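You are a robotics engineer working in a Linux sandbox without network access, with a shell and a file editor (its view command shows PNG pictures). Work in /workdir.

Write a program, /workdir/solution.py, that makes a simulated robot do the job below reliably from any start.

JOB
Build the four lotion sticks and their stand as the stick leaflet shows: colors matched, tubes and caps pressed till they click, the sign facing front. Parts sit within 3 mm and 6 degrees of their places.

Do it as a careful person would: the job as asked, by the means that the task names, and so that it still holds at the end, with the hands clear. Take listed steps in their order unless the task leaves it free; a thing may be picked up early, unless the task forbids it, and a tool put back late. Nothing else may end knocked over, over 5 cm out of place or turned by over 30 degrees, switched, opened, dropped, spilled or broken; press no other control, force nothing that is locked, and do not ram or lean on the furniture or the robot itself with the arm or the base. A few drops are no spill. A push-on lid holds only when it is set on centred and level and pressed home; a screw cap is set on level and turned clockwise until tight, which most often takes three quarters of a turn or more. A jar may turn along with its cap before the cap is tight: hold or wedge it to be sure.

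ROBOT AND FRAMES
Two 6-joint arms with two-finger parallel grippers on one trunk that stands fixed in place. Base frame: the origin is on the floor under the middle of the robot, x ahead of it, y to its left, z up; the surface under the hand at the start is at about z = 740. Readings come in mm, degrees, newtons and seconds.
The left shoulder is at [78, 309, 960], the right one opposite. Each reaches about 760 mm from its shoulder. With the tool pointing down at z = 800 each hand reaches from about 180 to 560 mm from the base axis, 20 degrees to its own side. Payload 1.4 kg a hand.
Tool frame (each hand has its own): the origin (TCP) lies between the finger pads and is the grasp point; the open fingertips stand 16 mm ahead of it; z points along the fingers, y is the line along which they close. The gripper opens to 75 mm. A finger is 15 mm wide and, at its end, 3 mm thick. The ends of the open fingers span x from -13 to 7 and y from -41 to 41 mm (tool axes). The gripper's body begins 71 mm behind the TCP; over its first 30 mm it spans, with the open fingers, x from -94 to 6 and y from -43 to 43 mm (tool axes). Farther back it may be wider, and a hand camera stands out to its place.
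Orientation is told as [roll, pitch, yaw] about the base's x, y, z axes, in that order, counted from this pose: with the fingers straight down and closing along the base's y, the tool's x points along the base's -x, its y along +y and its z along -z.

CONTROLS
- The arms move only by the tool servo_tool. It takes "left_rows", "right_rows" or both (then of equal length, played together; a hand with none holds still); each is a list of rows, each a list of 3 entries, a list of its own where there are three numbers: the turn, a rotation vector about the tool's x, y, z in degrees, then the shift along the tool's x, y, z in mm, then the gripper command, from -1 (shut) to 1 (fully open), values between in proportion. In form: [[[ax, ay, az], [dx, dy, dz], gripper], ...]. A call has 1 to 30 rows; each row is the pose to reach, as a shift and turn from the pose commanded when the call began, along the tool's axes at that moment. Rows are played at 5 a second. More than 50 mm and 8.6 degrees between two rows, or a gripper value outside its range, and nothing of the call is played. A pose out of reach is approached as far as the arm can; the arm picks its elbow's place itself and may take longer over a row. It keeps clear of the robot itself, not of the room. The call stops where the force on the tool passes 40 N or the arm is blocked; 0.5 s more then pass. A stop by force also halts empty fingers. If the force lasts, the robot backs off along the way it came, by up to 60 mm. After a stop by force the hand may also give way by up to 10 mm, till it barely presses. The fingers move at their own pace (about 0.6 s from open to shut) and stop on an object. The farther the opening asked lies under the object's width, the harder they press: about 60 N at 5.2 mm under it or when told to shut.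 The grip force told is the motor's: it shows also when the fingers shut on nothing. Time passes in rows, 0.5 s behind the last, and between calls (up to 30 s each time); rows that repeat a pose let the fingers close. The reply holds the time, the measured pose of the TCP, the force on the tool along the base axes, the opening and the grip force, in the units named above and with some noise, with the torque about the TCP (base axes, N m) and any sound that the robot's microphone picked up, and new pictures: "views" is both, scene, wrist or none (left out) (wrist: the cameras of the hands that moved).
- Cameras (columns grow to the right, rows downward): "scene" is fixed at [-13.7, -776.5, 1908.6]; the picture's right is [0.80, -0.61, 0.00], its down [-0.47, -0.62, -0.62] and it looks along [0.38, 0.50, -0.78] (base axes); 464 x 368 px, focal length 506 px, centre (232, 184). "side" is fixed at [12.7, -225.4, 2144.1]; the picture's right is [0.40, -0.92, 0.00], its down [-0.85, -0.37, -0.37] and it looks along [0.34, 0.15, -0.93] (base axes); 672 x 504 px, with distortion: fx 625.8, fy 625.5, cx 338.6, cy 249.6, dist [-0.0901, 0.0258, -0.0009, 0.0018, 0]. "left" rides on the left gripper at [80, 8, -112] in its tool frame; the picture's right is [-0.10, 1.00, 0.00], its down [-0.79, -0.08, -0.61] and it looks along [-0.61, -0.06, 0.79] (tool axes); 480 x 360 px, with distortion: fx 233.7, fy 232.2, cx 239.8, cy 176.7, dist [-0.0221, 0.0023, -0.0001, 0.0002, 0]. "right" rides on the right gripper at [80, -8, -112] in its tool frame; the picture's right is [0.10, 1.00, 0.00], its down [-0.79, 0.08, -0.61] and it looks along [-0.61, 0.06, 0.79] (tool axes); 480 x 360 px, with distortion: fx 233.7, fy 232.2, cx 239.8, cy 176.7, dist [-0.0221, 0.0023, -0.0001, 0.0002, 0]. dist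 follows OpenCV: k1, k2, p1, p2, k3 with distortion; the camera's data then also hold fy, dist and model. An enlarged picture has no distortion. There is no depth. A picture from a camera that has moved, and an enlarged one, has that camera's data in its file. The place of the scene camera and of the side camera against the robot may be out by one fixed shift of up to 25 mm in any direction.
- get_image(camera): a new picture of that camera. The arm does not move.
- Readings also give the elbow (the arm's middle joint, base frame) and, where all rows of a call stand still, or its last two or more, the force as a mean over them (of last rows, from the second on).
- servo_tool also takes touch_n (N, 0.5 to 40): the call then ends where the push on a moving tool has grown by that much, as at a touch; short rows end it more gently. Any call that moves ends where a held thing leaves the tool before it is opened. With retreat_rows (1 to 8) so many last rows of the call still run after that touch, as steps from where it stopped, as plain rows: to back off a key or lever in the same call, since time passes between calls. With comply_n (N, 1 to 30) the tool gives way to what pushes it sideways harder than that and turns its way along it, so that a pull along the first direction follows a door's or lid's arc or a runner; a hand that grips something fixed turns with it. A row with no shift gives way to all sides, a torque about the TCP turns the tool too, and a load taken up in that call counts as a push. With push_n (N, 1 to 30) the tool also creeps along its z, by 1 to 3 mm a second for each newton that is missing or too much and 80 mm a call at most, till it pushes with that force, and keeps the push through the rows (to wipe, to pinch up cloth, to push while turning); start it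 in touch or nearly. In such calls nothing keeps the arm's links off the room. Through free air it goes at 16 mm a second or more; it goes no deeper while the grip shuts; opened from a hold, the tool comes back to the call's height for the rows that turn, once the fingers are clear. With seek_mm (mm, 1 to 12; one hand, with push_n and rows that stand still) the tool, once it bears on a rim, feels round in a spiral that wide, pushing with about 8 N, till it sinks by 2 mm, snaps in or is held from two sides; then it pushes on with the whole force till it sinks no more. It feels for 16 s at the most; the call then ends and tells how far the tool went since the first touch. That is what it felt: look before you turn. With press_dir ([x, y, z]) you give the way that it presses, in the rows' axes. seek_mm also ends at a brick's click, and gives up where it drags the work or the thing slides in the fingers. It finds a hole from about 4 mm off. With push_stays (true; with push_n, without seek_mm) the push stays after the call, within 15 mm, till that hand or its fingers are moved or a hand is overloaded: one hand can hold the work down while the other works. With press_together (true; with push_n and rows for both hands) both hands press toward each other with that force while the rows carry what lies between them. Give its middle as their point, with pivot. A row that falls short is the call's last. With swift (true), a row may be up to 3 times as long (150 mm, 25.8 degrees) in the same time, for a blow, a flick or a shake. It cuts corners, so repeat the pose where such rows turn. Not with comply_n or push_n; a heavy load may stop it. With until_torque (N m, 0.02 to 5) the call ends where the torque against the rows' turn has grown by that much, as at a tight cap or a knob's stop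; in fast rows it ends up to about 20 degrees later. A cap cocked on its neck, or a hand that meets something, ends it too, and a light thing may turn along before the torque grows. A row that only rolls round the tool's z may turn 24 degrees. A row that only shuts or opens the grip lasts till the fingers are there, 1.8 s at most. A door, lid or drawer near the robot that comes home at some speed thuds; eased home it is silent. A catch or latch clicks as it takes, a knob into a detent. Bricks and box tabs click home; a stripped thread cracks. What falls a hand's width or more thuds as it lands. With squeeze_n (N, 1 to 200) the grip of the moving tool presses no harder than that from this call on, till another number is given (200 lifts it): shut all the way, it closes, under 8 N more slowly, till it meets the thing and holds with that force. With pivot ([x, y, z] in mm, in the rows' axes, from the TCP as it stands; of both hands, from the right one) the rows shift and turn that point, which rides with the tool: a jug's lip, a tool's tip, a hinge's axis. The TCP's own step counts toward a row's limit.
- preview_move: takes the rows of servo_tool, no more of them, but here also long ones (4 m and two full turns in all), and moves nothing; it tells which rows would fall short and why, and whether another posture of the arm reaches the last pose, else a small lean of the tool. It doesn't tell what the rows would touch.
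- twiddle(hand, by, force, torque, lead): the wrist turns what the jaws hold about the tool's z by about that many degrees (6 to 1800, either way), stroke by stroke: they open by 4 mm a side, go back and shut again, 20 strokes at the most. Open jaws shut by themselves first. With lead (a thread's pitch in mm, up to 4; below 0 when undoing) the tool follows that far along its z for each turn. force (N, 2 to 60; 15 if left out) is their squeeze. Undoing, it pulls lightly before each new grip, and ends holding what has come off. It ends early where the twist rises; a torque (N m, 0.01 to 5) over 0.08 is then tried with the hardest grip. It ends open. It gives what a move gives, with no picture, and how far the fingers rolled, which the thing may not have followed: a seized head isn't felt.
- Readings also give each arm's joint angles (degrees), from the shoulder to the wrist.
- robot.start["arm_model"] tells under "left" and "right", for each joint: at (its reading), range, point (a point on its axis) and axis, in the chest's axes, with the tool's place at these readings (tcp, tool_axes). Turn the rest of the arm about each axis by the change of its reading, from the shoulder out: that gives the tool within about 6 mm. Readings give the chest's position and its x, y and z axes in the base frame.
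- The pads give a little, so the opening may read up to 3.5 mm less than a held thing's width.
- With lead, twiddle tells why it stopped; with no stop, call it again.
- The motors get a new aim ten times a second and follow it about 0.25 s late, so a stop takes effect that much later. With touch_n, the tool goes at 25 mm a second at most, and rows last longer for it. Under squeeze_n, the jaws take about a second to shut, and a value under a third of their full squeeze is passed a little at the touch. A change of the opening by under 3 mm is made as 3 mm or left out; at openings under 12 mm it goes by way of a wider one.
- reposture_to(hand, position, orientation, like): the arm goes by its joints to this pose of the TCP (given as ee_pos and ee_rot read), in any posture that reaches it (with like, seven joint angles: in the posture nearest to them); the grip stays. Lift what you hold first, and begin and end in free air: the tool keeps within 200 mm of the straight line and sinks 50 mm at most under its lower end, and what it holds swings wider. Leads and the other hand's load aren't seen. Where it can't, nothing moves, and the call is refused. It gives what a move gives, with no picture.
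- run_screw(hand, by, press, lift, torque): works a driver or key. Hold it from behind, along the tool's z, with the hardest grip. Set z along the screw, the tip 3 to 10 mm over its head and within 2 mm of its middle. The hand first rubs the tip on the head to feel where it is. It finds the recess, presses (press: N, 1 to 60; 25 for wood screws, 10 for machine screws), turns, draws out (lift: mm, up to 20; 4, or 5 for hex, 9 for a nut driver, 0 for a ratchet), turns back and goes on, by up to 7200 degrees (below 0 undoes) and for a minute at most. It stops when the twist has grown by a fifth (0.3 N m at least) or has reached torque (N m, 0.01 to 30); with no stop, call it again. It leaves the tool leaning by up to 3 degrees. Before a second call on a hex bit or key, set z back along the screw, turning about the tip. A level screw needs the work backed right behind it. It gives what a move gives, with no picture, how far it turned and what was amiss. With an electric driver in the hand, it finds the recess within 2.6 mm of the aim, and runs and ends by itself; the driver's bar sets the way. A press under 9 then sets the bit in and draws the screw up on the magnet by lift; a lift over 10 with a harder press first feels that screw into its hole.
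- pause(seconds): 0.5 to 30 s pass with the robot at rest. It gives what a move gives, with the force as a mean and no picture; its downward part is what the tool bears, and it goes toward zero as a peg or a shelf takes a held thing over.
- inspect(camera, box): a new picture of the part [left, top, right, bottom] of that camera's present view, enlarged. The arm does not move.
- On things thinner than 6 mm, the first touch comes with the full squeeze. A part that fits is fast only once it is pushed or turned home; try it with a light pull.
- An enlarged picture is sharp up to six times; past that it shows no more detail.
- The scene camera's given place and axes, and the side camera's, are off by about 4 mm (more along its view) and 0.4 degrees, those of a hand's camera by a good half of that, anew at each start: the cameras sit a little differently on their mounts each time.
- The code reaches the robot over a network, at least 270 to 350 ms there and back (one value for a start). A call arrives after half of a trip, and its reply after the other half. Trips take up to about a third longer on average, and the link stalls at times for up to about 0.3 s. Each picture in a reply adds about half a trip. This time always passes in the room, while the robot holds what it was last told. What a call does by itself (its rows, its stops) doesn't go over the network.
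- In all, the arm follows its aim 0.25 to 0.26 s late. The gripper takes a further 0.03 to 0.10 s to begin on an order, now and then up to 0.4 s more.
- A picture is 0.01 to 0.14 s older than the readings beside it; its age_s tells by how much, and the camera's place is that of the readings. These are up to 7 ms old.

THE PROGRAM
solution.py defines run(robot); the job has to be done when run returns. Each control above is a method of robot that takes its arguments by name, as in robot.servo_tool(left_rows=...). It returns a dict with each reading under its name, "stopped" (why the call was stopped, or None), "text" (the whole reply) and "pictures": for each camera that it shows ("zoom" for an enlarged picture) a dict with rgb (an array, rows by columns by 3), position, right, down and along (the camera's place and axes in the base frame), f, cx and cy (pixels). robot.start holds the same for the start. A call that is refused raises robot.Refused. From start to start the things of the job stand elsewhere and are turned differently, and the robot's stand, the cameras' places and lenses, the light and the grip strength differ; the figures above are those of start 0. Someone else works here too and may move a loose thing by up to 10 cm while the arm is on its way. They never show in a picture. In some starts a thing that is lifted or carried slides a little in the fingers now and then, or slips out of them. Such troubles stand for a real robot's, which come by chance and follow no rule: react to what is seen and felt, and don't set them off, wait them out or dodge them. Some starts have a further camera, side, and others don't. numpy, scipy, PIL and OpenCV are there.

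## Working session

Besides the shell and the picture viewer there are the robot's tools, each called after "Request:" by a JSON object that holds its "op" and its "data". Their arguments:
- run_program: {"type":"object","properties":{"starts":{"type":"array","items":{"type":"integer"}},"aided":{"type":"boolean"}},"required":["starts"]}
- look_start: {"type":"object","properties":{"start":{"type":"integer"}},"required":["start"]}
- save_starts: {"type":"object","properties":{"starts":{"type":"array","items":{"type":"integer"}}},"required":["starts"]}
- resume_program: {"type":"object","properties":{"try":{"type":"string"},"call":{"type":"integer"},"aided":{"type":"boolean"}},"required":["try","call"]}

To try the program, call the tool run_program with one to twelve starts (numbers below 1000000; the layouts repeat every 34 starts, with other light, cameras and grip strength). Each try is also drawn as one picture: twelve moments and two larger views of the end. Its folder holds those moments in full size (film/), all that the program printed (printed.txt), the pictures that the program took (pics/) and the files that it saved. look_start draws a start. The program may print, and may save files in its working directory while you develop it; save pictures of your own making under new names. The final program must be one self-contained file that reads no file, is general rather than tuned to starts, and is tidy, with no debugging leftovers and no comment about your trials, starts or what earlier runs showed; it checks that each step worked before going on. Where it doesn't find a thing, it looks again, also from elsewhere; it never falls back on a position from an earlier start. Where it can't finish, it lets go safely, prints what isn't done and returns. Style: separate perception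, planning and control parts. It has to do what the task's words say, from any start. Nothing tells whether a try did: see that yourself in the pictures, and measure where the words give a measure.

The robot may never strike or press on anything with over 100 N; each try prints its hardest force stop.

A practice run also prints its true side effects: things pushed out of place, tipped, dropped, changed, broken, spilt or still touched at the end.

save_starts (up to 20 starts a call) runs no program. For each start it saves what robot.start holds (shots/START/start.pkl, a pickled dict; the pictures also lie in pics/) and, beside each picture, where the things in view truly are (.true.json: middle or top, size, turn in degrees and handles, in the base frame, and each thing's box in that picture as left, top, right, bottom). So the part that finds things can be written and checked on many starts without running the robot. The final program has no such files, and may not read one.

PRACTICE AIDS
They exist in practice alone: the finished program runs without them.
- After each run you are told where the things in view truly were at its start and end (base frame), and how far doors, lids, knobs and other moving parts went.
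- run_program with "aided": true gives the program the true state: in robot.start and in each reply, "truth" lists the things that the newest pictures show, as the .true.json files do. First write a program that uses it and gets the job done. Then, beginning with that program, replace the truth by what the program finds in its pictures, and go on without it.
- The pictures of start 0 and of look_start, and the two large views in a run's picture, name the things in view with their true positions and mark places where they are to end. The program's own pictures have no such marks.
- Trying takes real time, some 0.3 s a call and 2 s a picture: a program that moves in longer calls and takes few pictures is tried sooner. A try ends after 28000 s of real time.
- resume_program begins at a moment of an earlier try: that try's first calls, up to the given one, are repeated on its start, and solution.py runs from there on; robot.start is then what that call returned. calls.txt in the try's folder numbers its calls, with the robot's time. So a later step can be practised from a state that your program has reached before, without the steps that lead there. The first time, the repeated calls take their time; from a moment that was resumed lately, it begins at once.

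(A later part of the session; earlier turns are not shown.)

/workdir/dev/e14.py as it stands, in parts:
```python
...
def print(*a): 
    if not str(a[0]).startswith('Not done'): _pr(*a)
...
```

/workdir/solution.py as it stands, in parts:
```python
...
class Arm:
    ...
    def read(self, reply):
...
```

View /tmp/ends.png

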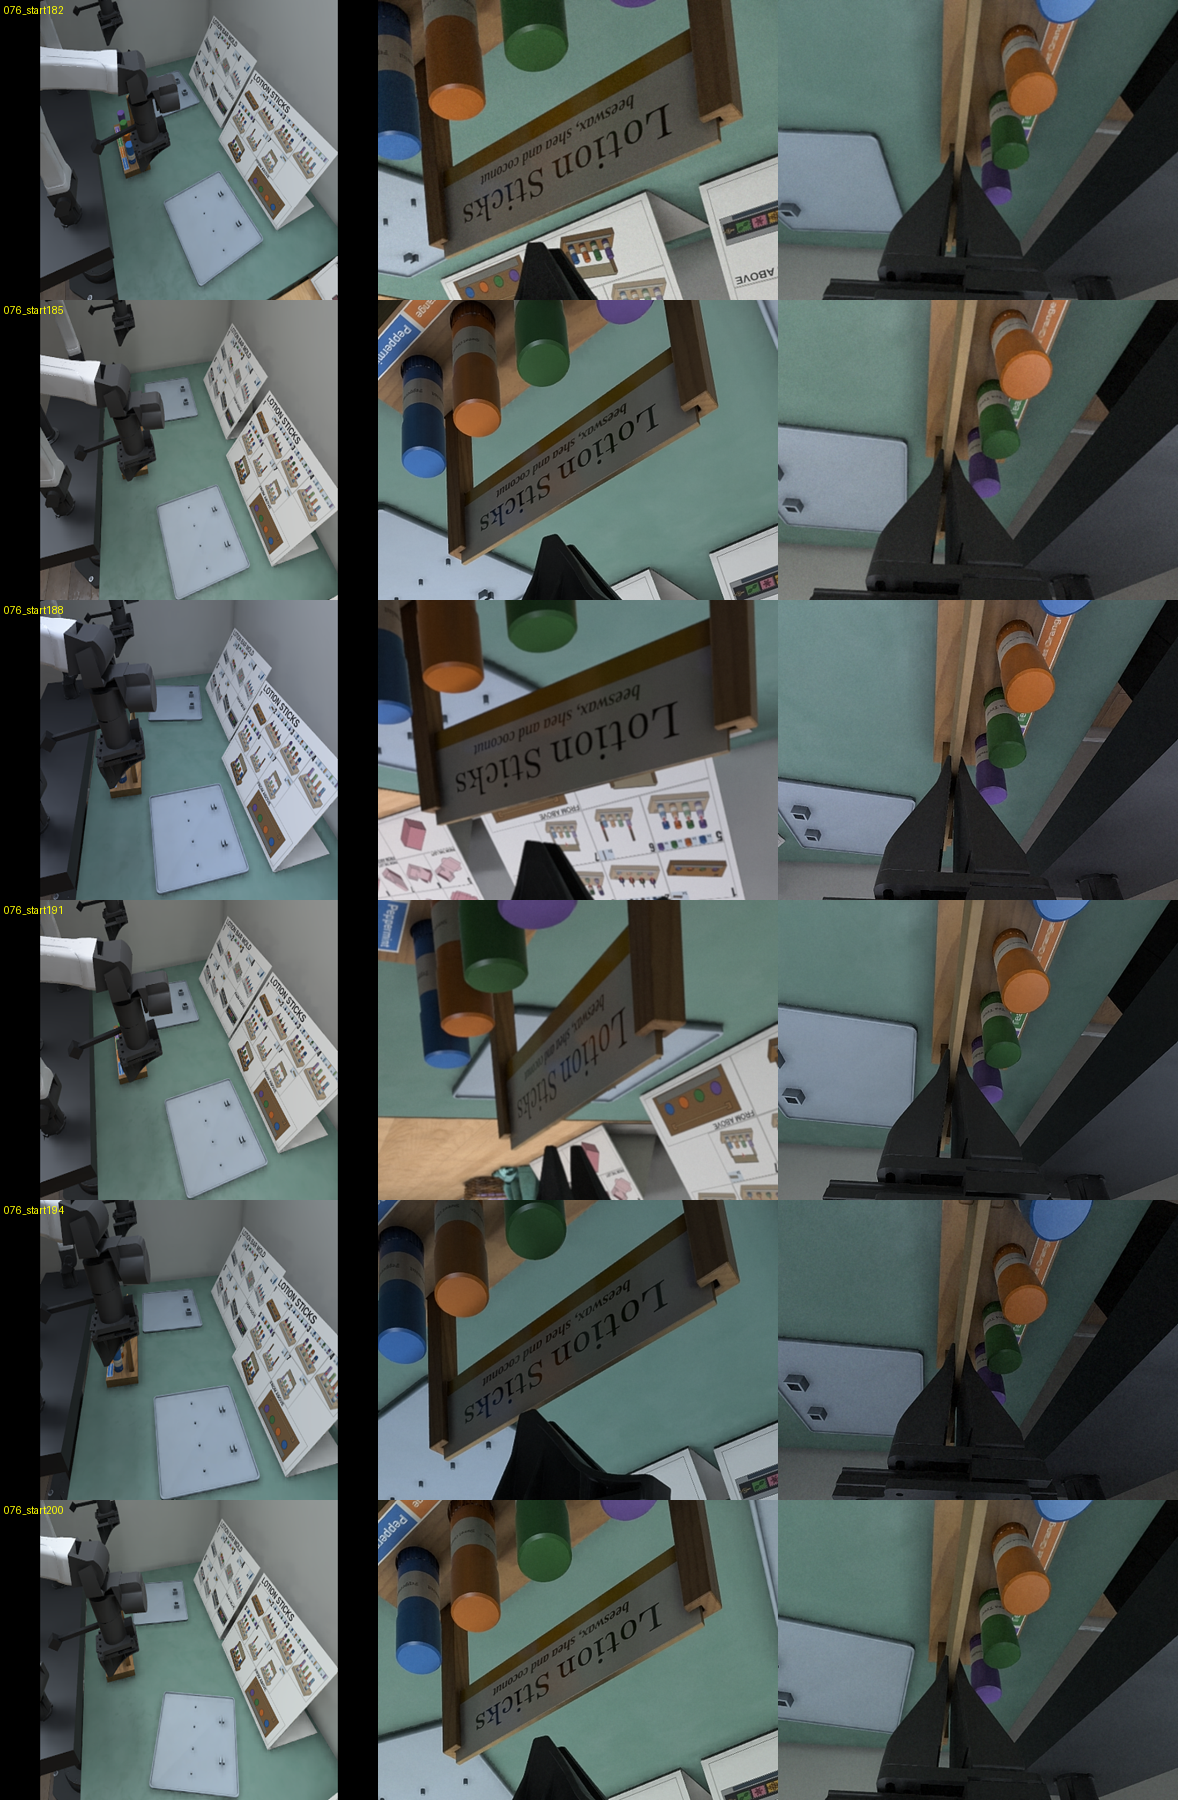

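```bash
cd /workdir && cat tools/ends.py; ls runs | tail -20; ls tools
```

```text
"""ends.py RUN : the end of each try: scene crop and the program's own last pictures of the stand"""
import sys,glob,os,json
from PIL import Image,ImageDraw
rows=[]
for d in sorted(glob.glob(f'/workdir/runs/{sys.argv[1]}_start*'),key=lambda f:int(f.split('start')[1])):
    last=sorted(glob.glob(d+'/film/*.png'))[-1];im=Image.open(last).convert('RGB')
    pics=sorted(glob.glob(d+'/pics/*_zoom.png'),key=lambda f:int(os.path.basename(f).split('_')[0]))
    tiles=[im.resize((378,300))]+[Image.open(pics[k]).convert('RGB').resize((400,300)) for k in map(int,sys.argv[2:] or (-1,-2))]
    ImageDraw.Draw(tiles[0]).text((4,4),os.path.basename(d),fill='yellow');rows.append(tiles)
W=sum(t.width for t in rows[0]);out=Image.new('RGB',(W,300*len(rows)))
for r,tiles in enumerate(rows):
    x=0
    for t in tiles: out.paste(t,(x,300*r));x+=t.width
out.save('/tmp/ends.png')
070_start154
071_start154
072_start154
073_start156
073_start157
073_start158
073_start159
074_start157
075_start170
075_start173
075_start176
075_start179
075_start32
075_start33
076_start182
076_start185
076_start188
076_start191
076_start194
076_start200
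cal.py
drag.sh
dragstat.py
drop.sh
ed.py
ends.py
feas.py
job.sh
lib.py
lowstat.py
mk.sh
mont.py
near.py
simworld.py
slides.py
st.py
sum.py
```

```bash
cd /workdir && ls runs/076_start188 runs/076_start188/film; tail -5 runs/076_start185/printed.txt; echo; tail -5 runs/076_start188/printed.txt; for d in runs/075_* runs/076_*; do echo "== $d"; cat $d/printed.txt | head -20; done
```

```text
runs/076_start188:
calls.txt
film
film.png
pics
printed.txt
solution.py

runs/076_start188/film:
00_0s.png
01_47s.png
02_84s.png
03_138s.png
04_215s.png
05_297s.png
06_462s.png
07_602s.png
08_742s.png
09_917s.png
10_1073s.png
11_1284s.png
the blue refill isn't in the fingers
All parts are in place.

All parts are in place.
== runs/075_start170
All parts are in place.
== runs/075_start173
All parts are in place.
== runs/075_start176
All parts are in place.
== runs/075_start179
All parts are in place.
== runs/075_start32
All parts are in place.
== runs/075_start33
the orange tube isn't where it was
All parts are in place.
== runs/076_start182
the stand isn't where it was
All parts are in place.
== runs/076_start185
the blue refill isn't in the fingers
All parts are in place.
== runs/076_start188
All parts are in place.
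== runs/076_start191
All parts are in place.
== runs/076_start194
the stand isn't where it was
the stand didn't follow the hand
All parts are in place.
== runs/076_start200
All parts are in place.
```

View /workdir/runs/076_start188/film.png

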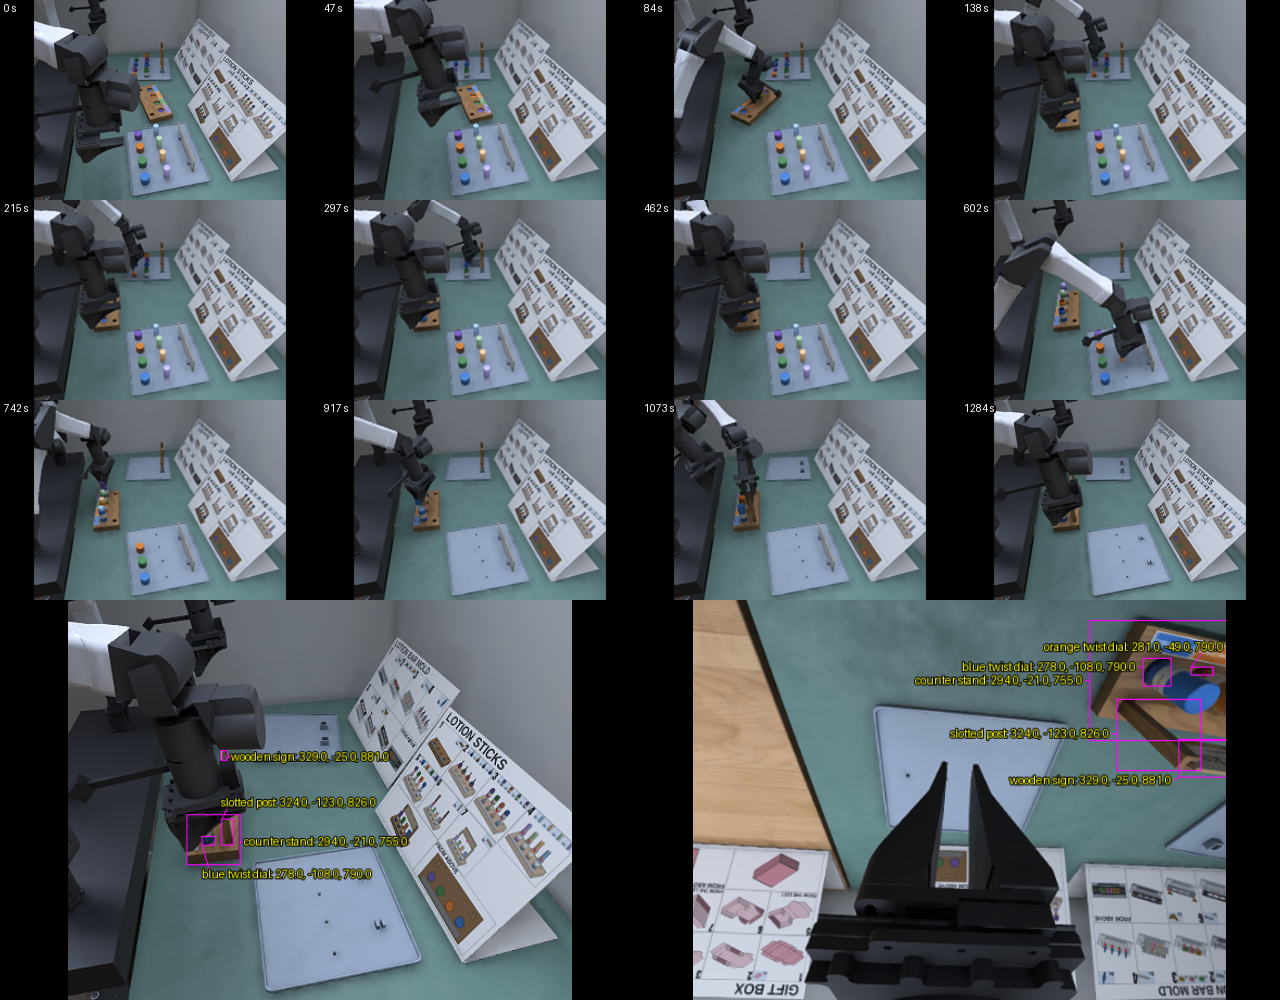

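View /workdir/runs/076_start185/film.png

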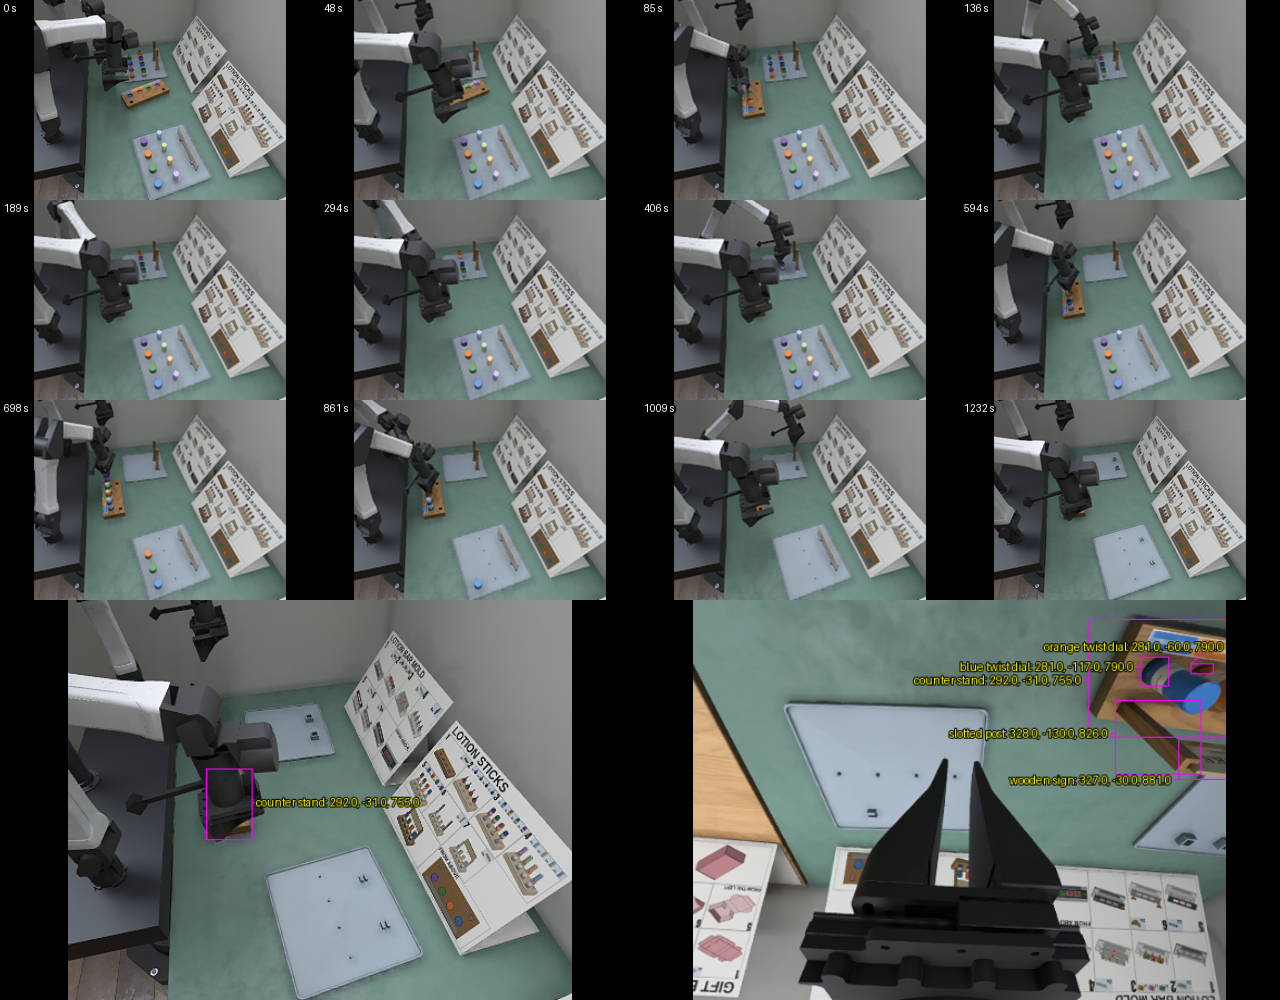

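```bash
cd /workdir && for d in runs/075_* runs/076_*; do md5sum $d/solution.py; done; grep -nE "open\(|pickle|imwrite|\.save\(|truth|np\.load|import " solution.py; grep -nE "#" solution.py | grep -iE "start [0-9]|trial|run [0-9]|debug|todo|earlier" ; python3 -m pyflakes solution.py 2>/dev/null; python3 -c "import ast;ast.parse(open('solution.py').read());print('ok')"
```

```text
b236aef53978f241427067ad372e7f22  runs/075_start170/solution.py
b236aef53978f241427067ad372e7f22  runs/075_start173/solution.py
b236aef53978f241427067ad372e7f22  runs/075_start176/solution.py
b236aef53978f241427067ad372e7f22  runs/075_start179/solution.py
b236aef53978f241427067ad372e7f22  runs/075_start32/solution.py
b236aef53978f241427067ad372e7f22  runs/075_start33/solution.py
b236aef53978f241427067ad372e7f22  runs/076_start182/solution.py
b236aef53978f241427067ad372e7f22  runs/076_start185/solution.py
b236aef53978f241427067ad372e7f22  runs/076_start188/solution.py
b236aef53978f241427067ad372e7f22  runs/076_start191/solution.py
b236aef53978f241427067ad372e7f22  runs/076_start194/solution.py
b236aef53978f241427067ad372e7f22  runs/076_start200/solution.py
9:import copy
10:import functools
11:import itertools
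12:from collections import namedtuple
14:import cv2
15:import numpy as np
16:from scipy.linalg import block_diag
17:from scipy.sparse import coo_matrix
18:from scipy.sparse.csgraph import dijkstra
19:from scipy.spatial import ConvexHull, cKDTree
20:from scipy.spatial.distance import cdist
21:from scipy.spatial.transform import Rotation
ok
```

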